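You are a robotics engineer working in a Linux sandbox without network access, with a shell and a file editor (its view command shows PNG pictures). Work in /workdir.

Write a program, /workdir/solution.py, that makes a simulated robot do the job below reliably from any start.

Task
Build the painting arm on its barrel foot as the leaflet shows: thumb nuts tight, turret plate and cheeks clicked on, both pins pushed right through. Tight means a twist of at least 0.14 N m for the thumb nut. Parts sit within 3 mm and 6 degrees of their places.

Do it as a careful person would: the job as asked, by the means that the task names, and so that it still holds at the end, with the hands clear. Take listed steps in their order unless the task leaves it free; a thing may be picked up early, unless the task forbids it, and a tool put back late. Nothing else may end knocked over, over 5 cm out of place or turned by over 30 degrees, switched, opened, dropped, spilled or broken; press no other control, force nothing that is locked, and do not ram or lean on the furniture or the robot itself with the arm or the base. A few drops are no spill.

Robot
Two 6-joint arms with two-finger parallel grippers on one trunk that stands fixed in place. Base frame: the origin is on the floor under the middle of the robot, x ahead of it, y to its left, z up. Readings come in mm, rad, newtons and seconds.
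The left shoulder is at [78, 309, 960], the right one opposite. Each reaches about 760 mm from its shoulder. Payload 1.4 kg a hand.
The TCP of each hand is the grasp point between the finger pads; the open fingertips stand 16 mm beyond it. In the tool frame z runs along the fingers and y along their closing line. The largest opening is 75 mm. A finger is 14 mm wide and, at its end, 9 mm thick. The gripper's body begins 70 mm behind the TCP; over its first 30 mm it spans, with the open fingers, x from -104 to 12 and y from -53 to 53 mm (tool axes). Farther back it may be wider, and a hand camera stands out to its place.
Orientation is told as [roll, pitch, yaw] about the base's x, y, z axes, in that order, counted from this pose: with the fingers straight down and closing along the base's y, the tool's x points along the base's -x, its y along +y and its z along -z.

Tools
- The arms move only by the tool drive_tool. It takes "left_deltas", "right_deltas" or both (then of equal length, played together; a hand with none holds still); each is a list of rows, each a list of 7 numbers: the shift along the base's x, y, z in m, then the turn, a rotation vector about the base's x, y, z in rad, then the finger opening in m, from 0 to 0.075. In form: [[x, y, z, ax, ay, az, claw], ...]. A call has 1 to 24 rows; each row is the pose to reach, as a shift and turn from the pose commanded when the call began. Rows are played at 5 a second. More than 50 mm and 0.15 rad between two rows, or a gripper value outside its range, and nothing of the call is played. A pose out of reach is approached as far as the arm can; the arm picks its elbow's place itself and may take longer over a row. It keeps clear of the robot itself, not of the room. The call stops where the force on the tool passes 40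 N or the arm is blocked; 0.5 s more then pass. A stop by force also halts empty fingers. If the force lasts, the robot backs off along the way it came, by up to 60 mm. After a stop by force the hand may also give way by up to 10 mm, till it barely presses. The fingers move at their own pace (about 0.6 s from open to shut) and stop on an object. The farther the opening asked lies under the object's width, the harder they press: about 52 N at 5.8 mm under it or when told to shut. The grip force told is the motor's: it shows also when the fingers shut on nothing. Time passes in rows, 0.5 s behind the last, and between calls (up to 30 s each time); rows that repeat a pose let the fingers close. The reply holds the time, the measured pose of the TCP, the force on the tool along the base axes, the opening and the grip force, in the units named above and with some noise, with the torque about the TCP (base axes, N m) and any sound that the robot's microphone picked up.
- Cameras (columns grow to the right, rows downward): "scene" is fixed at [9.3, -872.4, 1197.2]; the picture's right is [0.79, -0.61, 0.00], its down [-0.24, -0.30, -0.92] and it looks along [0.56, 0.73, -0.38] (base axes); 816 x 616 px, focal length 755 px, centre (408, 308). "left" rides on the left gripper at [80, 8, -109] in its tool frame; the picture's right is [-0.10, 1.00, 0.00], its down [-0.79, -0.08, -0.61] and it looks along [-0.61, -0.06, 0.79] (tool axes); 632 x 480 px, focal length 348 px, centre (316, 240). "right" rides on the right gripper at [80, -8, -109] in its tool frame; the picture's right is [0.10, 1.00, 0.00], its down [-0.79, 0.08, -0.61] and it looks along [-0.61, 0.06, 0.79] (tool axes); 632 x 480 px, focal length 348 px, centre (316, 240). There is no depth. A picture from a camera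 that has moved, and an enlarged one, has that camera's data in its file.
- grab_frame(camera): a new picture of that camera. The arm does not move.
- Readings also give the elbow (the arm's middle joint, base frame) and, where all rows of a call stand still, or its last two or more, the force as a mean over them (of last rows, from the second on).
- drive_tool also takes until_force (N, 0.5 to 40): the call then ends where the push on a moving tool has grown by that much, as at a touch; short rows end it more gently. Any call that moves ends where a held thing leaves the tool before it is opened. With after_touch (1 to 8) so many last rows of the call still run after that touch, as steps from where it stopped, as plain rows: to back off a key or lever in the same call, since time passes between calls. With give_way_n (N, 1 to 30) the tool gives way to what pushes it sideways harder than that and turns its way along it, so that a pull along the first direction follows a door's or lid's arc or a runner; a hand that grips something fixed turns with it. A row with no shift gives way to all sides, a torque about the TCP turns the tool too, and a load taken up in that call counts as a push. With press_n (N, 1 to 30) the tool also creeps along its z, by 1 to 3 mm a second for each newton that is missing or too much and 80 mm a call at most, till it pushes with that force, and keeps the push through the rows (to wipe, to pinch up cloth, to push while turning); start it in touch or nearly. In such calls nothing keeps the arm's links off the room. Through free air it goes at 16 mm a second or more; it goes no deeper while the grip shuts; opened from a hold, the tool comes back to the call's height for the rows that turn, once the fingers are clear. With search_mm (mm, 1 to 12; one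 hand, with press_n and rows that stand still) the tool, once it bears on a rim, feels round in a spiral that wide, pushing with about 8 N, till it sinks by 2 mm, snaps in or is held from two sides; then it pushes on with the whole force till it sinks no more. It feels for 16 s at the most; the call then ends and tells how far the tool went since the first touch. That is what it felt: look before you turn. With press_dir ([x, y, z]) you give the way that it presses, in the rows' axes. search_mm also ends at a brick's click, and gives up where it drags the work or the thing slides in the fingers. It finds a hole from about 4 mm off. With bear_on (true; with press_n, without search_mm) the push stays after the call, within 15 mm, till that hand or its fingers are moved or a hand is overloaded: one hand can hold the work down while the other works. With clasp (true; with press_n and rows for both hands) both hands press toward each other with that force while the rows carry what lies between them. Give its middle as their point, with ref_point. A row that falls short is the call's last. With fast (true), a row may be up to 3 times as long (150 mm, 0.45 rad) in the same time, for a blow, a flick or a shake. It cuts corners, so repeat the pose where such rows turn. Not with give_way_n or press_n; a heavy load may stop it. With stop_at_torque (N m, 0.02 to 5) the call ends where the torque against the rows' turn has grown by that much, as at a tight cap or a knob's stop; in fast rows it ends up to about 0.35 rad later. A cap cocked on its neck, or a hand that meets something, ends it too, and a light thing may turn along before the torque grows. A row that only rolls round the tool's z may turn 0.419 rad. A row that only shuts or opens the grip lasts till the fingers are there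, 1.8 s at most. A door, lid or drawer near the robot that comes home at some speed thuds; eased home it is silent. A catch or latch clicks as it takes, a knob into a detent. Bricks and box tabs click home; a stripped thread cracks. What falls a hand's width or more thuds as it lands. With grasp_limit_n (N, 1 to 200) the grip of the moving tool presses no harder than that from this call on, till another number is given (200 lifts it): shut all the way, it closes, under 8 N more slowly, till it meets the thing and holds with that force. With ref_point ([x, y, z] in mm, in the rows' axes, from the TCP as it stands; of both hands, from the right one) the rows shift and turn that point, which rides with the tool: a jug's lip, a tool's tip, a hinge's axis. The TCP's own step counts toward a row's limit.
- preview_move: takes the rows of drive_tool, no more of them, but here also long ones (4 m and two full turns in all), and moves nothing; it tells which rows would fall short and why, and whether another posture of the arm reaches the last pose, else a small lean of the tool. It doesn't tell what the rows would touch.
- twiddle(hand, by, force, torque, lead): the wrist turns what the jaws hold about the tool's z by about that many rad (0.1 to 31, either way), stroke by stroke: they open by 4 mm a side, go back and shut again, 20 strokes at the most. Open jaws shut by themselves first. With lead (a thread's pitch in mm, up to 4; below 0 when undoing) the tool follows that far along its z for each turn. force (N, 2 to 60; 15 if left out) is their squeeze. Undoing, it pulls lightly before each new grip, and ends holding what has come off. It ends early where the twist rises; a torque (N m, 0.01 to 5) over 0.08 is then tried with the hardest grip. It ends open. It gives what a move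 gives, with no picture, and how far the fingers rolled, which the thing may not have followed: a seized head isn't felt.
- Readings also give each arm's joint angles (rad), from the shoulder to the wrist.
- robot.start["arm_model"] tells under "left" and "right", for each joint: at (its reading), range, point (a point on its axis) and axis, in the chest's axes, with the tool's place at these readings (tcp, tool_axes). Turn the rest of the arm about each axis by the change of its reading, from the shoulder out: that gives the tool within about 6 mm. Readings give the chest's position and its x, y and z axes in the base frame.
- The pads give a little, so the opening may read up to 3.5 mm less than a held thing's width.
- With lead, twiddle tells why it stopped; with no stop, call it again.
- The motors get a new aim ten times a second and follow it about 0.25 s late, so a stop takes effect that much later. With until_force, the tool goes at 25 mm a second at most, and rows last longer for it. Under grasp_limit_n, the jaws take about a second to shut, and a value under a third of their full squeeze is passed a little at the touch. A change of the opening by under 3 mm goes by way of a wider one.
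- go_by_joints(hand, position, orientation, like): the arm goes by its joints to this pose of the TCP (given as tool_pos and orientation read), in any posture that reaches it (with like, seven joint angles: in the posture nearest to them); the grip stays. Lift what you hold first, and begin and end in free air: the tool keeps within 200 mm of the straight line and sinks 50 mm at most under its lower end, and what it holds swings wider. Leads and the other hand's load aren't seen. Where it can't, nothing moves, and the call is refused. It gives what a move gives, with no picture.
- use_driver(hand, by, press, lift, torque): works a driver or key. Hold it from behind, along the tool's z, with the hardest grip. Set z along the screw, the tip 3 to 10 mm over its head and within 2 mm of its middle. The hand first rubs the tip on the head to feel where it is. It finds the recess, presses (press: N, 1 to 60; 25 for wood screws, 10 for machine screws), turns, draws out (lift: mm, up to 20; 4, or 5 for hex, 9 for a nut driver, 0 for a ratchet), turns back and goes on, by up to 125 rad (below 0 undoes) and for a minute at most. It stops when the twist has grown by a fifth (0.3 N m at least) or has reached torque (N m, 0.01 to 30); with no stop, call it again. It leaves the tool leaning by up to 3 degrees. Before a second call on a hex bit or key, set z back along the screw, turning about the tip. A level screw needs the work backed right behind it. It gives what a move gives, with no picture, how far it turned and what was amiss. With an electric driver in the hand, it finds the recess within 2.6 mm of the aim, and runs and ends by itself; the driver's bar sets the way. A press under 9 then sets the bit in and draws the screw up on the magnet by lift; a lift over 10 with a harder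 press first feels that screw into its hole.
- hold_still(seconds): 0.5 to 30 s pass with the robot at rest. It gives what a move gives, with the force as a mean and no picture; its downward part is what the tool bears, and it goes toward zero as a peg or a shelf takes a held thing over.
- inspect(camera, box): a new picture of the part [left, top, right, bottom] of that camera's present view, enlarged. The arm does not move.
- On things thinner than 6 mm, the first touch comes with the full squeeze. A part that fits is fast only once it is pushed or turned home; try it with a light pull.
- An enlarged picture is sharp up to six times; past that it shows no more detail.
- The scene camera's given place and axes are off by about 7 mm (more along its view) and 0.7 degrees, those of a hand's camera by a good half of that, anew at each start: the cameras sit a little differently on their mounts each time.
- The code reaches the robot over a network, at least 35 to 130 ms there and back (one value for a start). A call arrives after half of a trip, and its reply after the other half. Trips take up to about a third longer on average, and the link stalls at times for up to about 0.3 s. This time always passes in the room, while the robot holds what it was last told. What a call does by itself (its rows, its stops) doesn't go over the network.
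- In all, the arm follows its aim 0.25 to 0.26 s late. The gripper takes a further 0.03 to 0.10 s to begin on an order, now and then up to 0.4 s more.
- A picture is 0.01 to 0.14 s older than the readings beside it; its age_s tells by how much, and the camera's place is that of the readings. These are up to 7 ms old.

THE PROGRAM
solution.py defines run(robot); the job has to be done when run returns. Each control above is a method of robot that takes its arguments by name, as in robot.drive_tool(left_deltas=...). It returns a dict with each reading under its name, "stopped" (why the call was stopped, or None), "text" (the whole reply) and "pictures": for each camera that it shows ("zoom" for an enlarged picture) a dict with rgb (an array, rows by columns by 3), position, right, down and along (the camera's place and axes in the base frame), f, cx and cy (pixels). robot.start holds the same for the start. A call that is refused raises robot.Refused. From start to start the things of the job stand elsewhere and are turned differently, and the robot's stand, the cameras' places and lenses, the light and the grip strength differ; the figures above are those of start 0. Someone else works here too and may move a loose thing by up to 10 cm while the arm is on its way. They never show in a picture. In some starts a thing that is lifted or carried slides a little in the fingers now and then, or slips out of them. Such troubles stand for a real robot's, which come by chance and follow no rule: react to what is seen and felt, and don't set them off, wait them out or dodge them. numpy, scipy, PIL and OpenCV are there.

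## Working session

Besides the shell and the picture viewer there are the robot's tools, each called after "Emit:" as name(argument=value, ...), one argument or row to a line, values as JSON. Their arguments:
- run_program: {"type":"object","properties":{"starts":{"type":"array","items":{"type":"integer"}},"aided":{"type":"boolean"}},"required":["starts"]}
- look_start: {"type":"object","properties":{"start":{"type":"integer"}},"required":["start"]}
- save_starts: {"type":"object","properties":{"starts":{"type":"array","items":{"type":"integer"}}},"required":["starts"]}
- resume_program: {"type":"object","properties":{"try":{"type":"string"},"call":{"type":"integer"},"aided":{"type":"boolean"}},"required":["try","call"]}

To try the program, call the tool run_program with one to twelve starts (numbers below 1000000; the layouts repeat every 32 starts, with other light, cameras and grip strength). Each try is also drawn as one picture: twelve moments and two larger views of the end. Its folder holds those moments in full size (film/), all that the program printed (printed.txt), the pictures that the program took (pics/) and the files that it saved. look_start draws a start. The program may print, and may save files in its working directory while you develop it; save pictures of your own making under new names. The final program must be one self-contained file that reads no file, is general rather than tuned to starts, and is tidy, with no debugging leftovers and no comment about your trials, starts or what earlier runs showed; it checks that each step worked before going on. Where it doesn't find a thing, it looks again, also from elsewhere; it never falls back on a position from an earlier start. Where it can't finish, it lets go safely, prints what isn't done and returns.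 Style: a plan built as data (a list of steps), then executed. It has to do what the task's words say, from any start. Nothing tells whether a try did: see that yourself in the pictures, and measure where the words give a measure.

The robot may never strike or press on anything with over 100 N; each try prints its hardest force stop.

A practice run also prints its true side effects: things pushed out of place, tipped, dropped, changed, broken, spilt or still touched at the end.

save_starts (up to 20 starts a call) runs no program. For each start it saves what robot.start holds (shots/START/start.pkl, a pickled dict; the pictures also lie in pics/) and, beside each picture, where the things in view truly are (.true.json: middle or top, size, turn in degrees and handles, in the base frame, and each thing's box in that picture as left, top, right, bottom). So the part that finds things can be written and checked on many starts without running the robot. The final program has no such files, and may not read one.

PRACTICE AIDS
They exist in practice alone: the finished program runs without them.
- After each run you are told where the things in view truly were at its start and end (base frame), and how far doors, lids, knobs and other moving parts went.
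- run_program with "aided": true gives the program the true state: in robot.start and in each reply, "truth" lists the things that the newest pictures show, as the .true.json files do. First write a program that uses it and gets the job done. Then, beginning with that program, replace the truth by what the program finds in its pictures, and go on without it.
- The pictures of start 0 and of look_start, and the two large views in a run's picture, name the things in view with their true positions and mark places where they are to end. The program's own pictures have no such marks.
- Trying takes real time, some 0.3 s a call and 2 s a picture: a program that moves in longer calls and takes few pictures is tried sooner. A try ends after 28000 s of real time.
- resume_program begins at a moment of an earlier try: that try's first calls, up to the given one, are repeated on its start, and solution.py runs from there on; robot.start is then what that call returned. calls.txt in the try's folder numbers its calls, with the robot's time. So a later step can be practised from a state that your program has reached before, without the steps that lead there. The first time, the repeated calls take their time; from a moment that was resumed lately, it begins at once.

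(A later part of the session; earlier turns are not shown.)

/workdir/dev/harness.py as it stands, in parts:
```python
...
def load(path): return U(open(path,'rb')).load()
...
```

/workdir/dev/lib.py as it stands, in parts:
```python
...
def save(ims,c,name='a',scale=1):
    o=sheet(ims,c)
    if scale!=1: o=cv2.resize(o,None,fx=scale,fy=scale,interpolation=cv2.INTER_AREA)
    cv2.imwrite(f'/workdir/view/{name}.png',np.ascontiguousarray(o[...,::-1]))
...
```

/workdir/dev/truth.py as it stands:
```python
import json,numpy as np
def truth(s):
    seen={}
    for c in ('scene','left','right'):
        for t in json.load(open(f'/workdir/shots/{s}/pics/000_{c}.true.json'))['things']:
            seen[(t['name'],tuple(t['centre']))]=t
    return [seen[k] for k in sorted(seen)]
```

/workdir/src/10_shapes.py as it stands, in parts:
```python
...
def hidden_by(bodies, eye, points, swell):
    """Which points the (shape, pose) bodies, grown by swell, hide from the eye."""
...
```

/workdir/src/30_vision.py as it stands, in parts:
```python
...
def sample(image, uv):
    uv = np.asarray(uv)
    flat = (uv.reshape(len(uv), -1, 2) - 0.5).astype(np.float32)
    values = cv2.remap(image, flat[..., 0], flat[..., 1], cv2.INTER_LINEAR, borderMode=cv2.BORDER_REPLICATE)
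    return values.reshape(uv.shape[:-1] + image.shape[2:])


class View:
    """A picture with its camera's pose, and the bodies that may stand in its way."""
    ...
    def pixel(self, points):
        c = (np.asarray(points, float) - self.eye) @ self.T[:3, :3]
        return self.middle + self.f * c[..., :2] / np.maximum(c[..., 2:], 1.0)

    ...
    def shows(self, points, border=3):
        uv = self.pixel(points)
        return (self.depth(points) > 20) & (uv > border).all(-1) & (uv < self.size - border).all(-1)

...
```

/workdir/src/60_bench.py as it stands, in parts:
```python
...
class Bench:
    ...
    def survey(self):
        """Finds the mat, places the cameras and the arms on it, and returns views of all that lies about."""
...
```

Emit:
run_program(
  starts=[0,3],
)

```text
start 0: the program ran to its end; ended at 83 s after 66 calls; force stops 0; side effects: none; picture: runs/009_start0/film.png
truly, at the start (base frame, mm): base servo middle [427.0, 241.0, 770.0], turned 77.0 degrees; battery middle [584.0, 188.0, 776.0], turned -156.0 degrees; spacer middle [397.0, -137.0, 758.0], turned 137.0 degrees; spacer middle [430.0, 109.0, 758.0], turned 130.0 degrees; bridge plate middle [525.0, 20.0, 762.0], turned -90.0 degrees; bearing ring middle [530.0, 100.0, 763.0], turned -90.0 degrees; upper link middle [640.0, -425.0, 809.0], turned -90.0 degrees; forearm middle [497.0, -511.0, 748.0], turned -162.0 degrees; shoulder pin middle [446.0, -235.0, 767.0], turned -90.0 degrees; elbow pin middle [440.0, -295.0, 767.0], turned -90.0 degrees; wrist block middle [735.0, -59.0, 751.0], turned 162.0 degrees; wrist servo middle [528.0, -402.0, 767.0], turned 132.0 degrees; pink wrist brush middle [480.0, -415.0, 799.0], turned -90.0 degrees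; thumb nut middle [462.0, 160.0, 758.0], turned 57.0 degrees; thumb nut middle [504.0, 210.0, 758.0], turned -131.0 degrees; turret plate middle [630.0, 82.0, 765.0], turned -90.0 degrees
truly, at the end (base frame, mm): base servo middle [427.0, 241.0, 770.0], turned 77.0 degrees; battery middle [584.0, 188.0, 776.0], turned -156.0 degrees; spacer middle [397.0, -137.0, 758.0], turned 137.0 degrees; spacer middle [430.0, 109.0, 758.0], turned 130.0 degrees; bridge plate middle [525.0, 20.0, 762.0], turned -90.0 degrees; bearing ring middle [530.0, 100.0, 763.0], turned -90.0 degrees; upper link middle [640.0, -425.0, 809.0], turned -90.0 degrees; forearm middle [497.0, -511.0, 748.0], turned -162.0 degrees; shoulder pin middle [446.0, -235.0, 767.0], turned -90.0 degrees; elbow pin middle [440.0, -295.0, 767.0], turned -90.0 degrees; wrist block middle [735.0, -59.0, 751.0], turned 162.0 degrees; wrist servo middle [528.0, -402.0, 767.0], turned 132.0 degrees; pink wrist brush middle [480.0, -415.0, 799.0], turned -90.0 degrees; thumb nut middle [462.0, 160.0, 758.0], turned 57.0 degrees; thumb nut middle [504.0, 210.0, 758.0], turned -131.0 degrees; turret plate middle [630.0, 82.0, 765.0], turned -90.0 degrees

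start 3: the program ran to its end; ended at 89 s after 72 calls; force stops 0; side effects: none; picture: runs/009_start3/film.png
truly, at the start (base frame, mm): base servo middle [387.0, 117.0, 782.0], turned -16.0 degrees; battery middle [713.0, 54.0, 748.0], turned 127.0 degrees; spacer middle [439.0, 184.0, 758.0], turned -78.0 degrees; bridge plate middle [525.0, 170.0, 762.0], turned -90.0 degrees; bearing ring middle [530.0, 250.0, 763.0], turned -90.0 degrees; upper link middle [640.0, -275.0, 809.0], turned -90.0 degrees; forearm middle [697.0, -197.0, 760.0], turned 175.0 degrees; shoulder pin middle [446.0, -85.0, 767.0], turned -90.0 degrees; elbow pin middle [440.0, -145.0, 767.0], turned -90.0 degrees; wrist block middle [711.0, -317.0, 757.0], turned -37.0 degrees; wrist servo middle [491.0, -217.0, 767.0], turned 32.0 degrees; thumb nut middle [480.0, 285.0, 758.0], turned -90.0 degrees; thumb nut middle [489.0, 378.0, 750.0], turned -180.0 degrees; turret plate middle [630.0, 232.0, 765.0], turned -90.0 degrees; shoulder cheek middle [555.0, 325.0, 780.0], turned -90.0 degrees; shoulder cheek middle [630.0, 325.0, 780.0], turned -90.0 degrees
truly, at the end (base frame, mm): base servo middle [387.0, 117.0, 782.0], turned -16.0 degrees; battery middle [713.0, 54.0, 748.0], turned 127.0 degrees; spacer middle [439.0, 184.0, 758.0], turned -78.0 degrees; bridge plate middle [525.0, 170.0, 762.0], turned -90.0 degrees; bearing ring middle [530.0, 250.0, 763.0], turned -90.0 degrees; upper link middle [640.0, -275.0, 809.0], turned -90.0 degrees; forearm middle [697.0, -197.0, 760.0], turned 175.0 degrees; shoulder pin middle [446.0, -85.0, 767.0], turned -90.0 degrees; elbow pin middle [440.0, -145.0, 767.0], turned -90.0 degrees; wrist block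 middle [711.0, -317.0, 757.0], turned -37.0 degrees; wrist servo middle [491.0, -217.0, 767.0], turned 32.0 degrees; pink wrist brush middle [480.0, -265.0, 799.0], turned -90.0 degrees; thumb nut middle [480.0, 285.0, 758.0], turned -90.0 degrees; thumb nut middle [489.0, 378.0, 750.0], turned -180.0 degrees; turret plate middle [630.0, 232.0, 765.0], turned -90.0 degrees; shoulder cheek middle [555.0, 325.0, 780.0], turned -90.0 degrees
```

```bash
cd /workdir; cat runs/009_start3/log.txt | cut -c1-500; grep -c . runs/009_start0/log.txt; grep -E "look|>" runs/009_start0/log.txt | cut -c1-200
```

```text
15 look right False 0.60 349.78 [-0.3 -6.0 4.3|-0.5 -2.6 4.6] 19.84
20 look right False 0.50 231.32 [-0.7 1.4 -0.5|0.0 0.3 -0.0] 4.08
25 look right False 0.58 264.77 [-2.2 1.7 -0.2|0.3 -0.4 0.2] 3.09
30 look right False 0.63 147.39 [-0.4 -2.2 0.6|0.3 -0.1 -0.1] 2.43
35 look right False 0.63 126.99 [0.3 2.2 0.6|0.2 -0.0 0.0] 2.12
40 look right False 0.58 174.83 [-0.7 -0.4 -1.1|-0.1 -0.2 -0.0] 1.85
45 look left False 0.66 370.55 [-2.3 -1.1 6.0|0.3 -0.2 0.2] 19.72
50 look left False 0.66 323.77 [0.8 -0.2 0.3|0.2 0.3 -0.0] 3.68
55 look left False 0.66 261.50 [0.5 -0.2 -0.6|-0.3 -0.1 -0.1] 3.26
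60 look left False 0.71 138.39 [0.4 0.9 0.3|0.2 0.2 0.2] 2.38
63 look left False 0.74 122.33 [-0.1 -0.0 -0.4|-0.0 -0.2 0.2] 2.17
68 look left False 0.65 189.22 [0.0 -1.2 -0.2|0.0 -0.2 -0.1] 1.96
70 cpu 10.92
70 right [0.1 -0.7 0.0 -0.9 0.3 -4.5] [-5.2 2.3 -1.9] [-1.3 -1.2 3.3|-0.4 0.4 0.2]
70 left [0.0 0.0 -0.1 1.0 0.5 0.2] [0.4 -1.9 -0.0] [3.5 -1.0 -3.7|0.5 0.4 -0.2]
71 right hand would fall short: row 2, 3 (row 2: joint 4 at its end (1 is at the shoulder); short by 75.0 mm and 0.0 rad; no clear posture reaches the last pose from here) (stopped text right hand would fall short pictures)
72 every row is in reach None
17
15 look right False 0.73 354.53 [17.3 4.1 6.3|-1.1 0.6 -0.1] 19.80
20 look right False 0.68 416.27 [1.2 -2.9 -1.0|0.1 0.5 -0.3] 3.66
25 look right False 0.72 319.87 [-0.0 1.3 -0.8|0.2 0.1 0.1] 3.32
30 look right False 0.74 164.50 [-1.3 -3.3 0.0|0.2 0.2 -0.2] 2.31
35 look right False 0.72 126.56 [1.5 -0.9 0.3|0.2 -0.2 -0.2] 2.15
38 look right False 0.71 213.50 [-1.0 -0.6 0.0|0.2 -0.1 0.0] 1.87
43 look left False 0.61 328.94 [21.0 6.7 6.1|2.1 0.7 -1.2] 20.29
46 look left False 0.65 314.00 [2.1 2.0 -0.4|0.1 0.7 -0.1] 3.75
49 look left False 0.64 309.39 [1.4 -0.7 0.1|0.1 -0.1 -0.2] 2.82
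54 look left False 0.68 146.36 [-0.7 -1.4 1.0|0.0 0.1 -0.0] 2.32
57 look left False 0.69 154.41 [-0.8 -1.6 -0.4|-0.2 -0.2 -0.1] 2.14
62 look left False 0.65 221.22 [-0.3 0.7 -0.8|0.1 0.1 0.1] 1.70
```

```bash
cd /workdir; cat > /tmp/t.py <<'E'
import sys;sys.path.insert(0,'dev')
from harness import *
b,V=load('runs/009_start3/survey.pkl')
save([cv2.resize(v.rgb,(632,480),interpolation=cv2.INTER_AREA) for v in [V[k] for k in(2,3,4,6,8,10,12,13,14,15,16,19)]],4,scale=.75)
E
python /tmp/t.py
```

```text
(no output)
```

View /workdir/view/a.png

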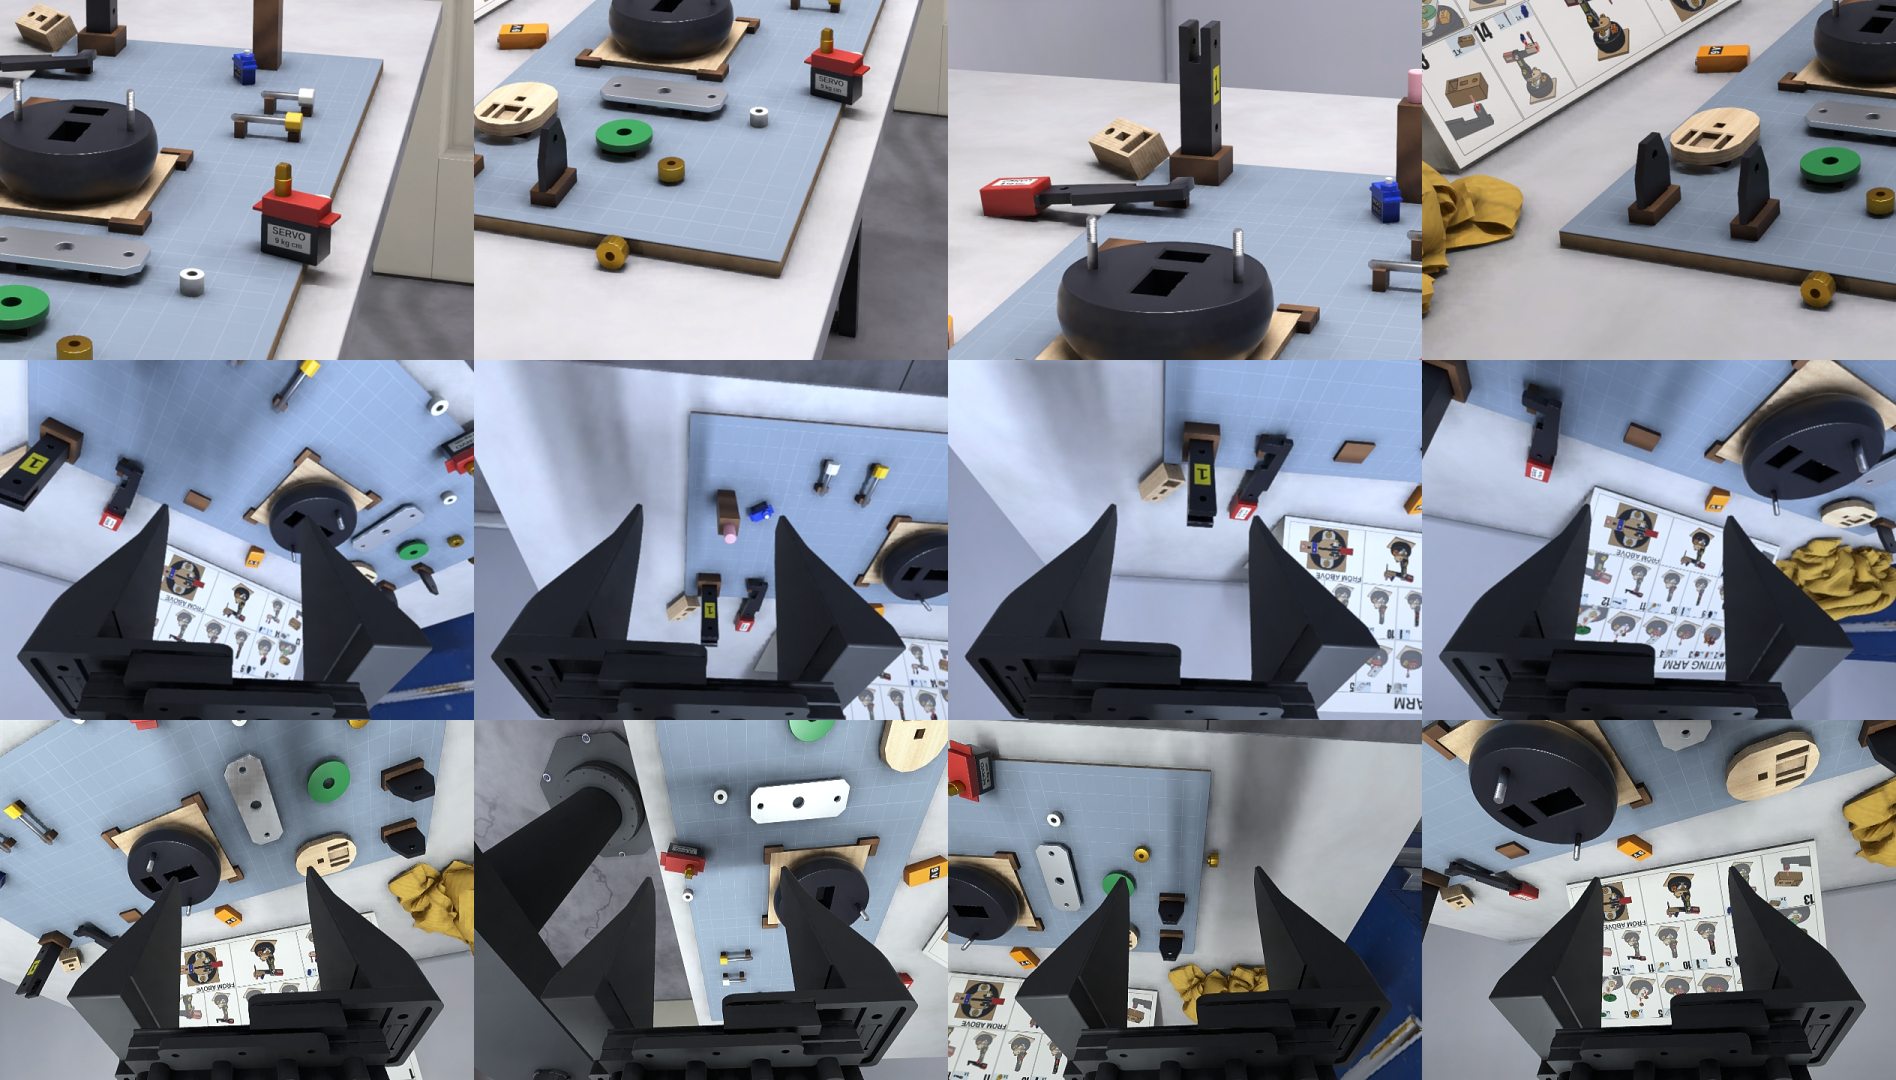

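```bash
cd /workdir; cat > /tmp/t.py <<'E'
import sys;sys.path.insert(0,'dev')
from harness import *
from truth import truth
S=pickle.load(open('dev/scenes.pkl','rb'));D={}
def add(v,n,c,r):
    P=c+RANDOM.uniform(-r,r,(12,3))
    if v.shows(P).all() and not hidden_by(v.blockers,v.eye,P,3).any(): D.setdefault(n,[]).append(sample(v.tint,v.pixel(P))-np.r_[v.cast,0])
for s in range(16):
    O,T=S[s];st=pickle.load(open(f'shots/{s}/start.pkl','rb'));V=[View(st['pictures']['scene'],T)];V[0].mat
    if s in(0,3): V+=load(f'runs/009_start{s}/survey.pkl')[1]
    for v in V:
        v.mat
        for t in truth(s):
            c=vec(*t['centre'])-O
            if t['name']=='base servo': c=c+4*EZ
            if t['name']=='pink wrist brush': c=c+34*EZ
            if 'pin' in t['name'].split(): c=c-(22 if 'sh' in t['name'] else 16)*EX
            add(v,t['name'],c,3)
        add(v,'holder',vec(-80,-310,35),4);add(v,'table',vec(-100,-460,-12),9);add(v,'mat',vec(-40,-150,0),9)
for n,x in D.items():
    x=np.vstack(x);print('%-18s'%n,len(x),*[np.percentile(x[:,k],[10,30,50,70,90]) for k in range(3)])
E
python /tmp/t.py
```

```text
base servo         324 [0.87 0.96 1.   1.04 1.13] [-0.23 -0.13 -0.1  -0.07 -0.03] [3.68 3.92 4.15 4.26 4.38]
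battery            420 [0.05 0.24 0.36 0.48 0.52] [-1.15 -0.95 -0.81 -0.27 -0.01] [3.74 4.18 4.34 4.61 5.22]
bearing ring       372 [-1.11 -0.89 -0.82 -0.75 -0.23] [-0.72 -0.58 -0.54 -0.51 -0.04] [3.67 4.38 4.72 4.97 5.12]
bridge plate       420 [-0.07 -0.03 -0.02 -0.01 -0.  ] [0.01 0.02 0.03 0.05 0.07] [4.08 4.55 4.81 4.95 5.1 ]
elbow pin          348 [-0.02 -0.01 -0.    0.    0.01] [-0.04 -0.04 -0.03 -0.01  0.  ] [4.81 5.06 5.23 5.42 5.52]
forearm            396 [-0.03 -0.    0.01  0.01  0.03] [0.02 0.07 0.08 0.1  0.17] [3.53 3.82 3.93 4.05 4.35]
pink wrist brush   264 [0.23 0.31 0.34 0.35 0.36] [0.06 0.07 0.07 0.08 0.09] [4.59 4.69 4.8  4.87 5.03]
shoulder pin       372 [0.08 0.14 0.19 0.21 0.24] [-1.41 -1.28 -1.19 -1.   -0.78] [4.54 4.88 5.08 5.28 5.45]
spacer             600 [-0.03 -0.02 -0.01  0.01  0.02] [-0.04 -0.03 -0.01  0.    0.02] [4.53 4.79 4.94 5.11 5.37]
thumb nut          648 [0.16 0.2  0.22 0.25 0.3 ] [-1.21 -1.11 -1.01 -0.93 -0.78] [4.16 4.38 4.51 4.64 4.89]
turret plate       432 [0.02 0.05 0.1  0.13 0.22] [-0.33 -0.23 -0.2  -0.18 -0.15] [4.36 5.04 5.29 5.42 5.5 ]
upper link         372 [-0.02  0.01  0.02  0.03  0.04] [-1.04 -0.6   0.04  0.06  0.09] [3.52 3.6  3.73 4.09 4.83]
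wrist block        396 [0.06 0.14 0.16 0.18 0.19] [-0.28 -0.27 -0.24 -0.22 -0.19] [4.44 4.67 4.82 5.01 5.3 ]
wrist servo        348 [-0.43 -0.36 -0.29 -0.22 -0.1 ] [0.58 0.85 0.95 1.02 1.14] [3.34 3.72 3.94 4.15 4.43]
holder             324 [0.25 0.27 0.28 0.29 0.3 ] [-0.24 -0.21 -0.2  -0.18 -0.16] [3.76 3.83 3.87 3.93 4.23]
table              228 [-0.02  0.    0.01  0.01  0.02] [-0.01 -0.01 -0.01  0.    0.01] [5.2  5.36 5.38 5.43 5.46]
mat                420 [-0.09 -0.08 -0.08 -0.08 -0.08] [0.08 0.08 0.08 0.09 0.09] [4.87 4.98 5.15 5.24 5.28]
shoulder cheek     192 [-0.1  -0.08 -0.06 -0.04 -0.01] [0.07 0.11 0.12 0.13 0.15] [3.23 3.41 3.58 3.73 4.12]
```

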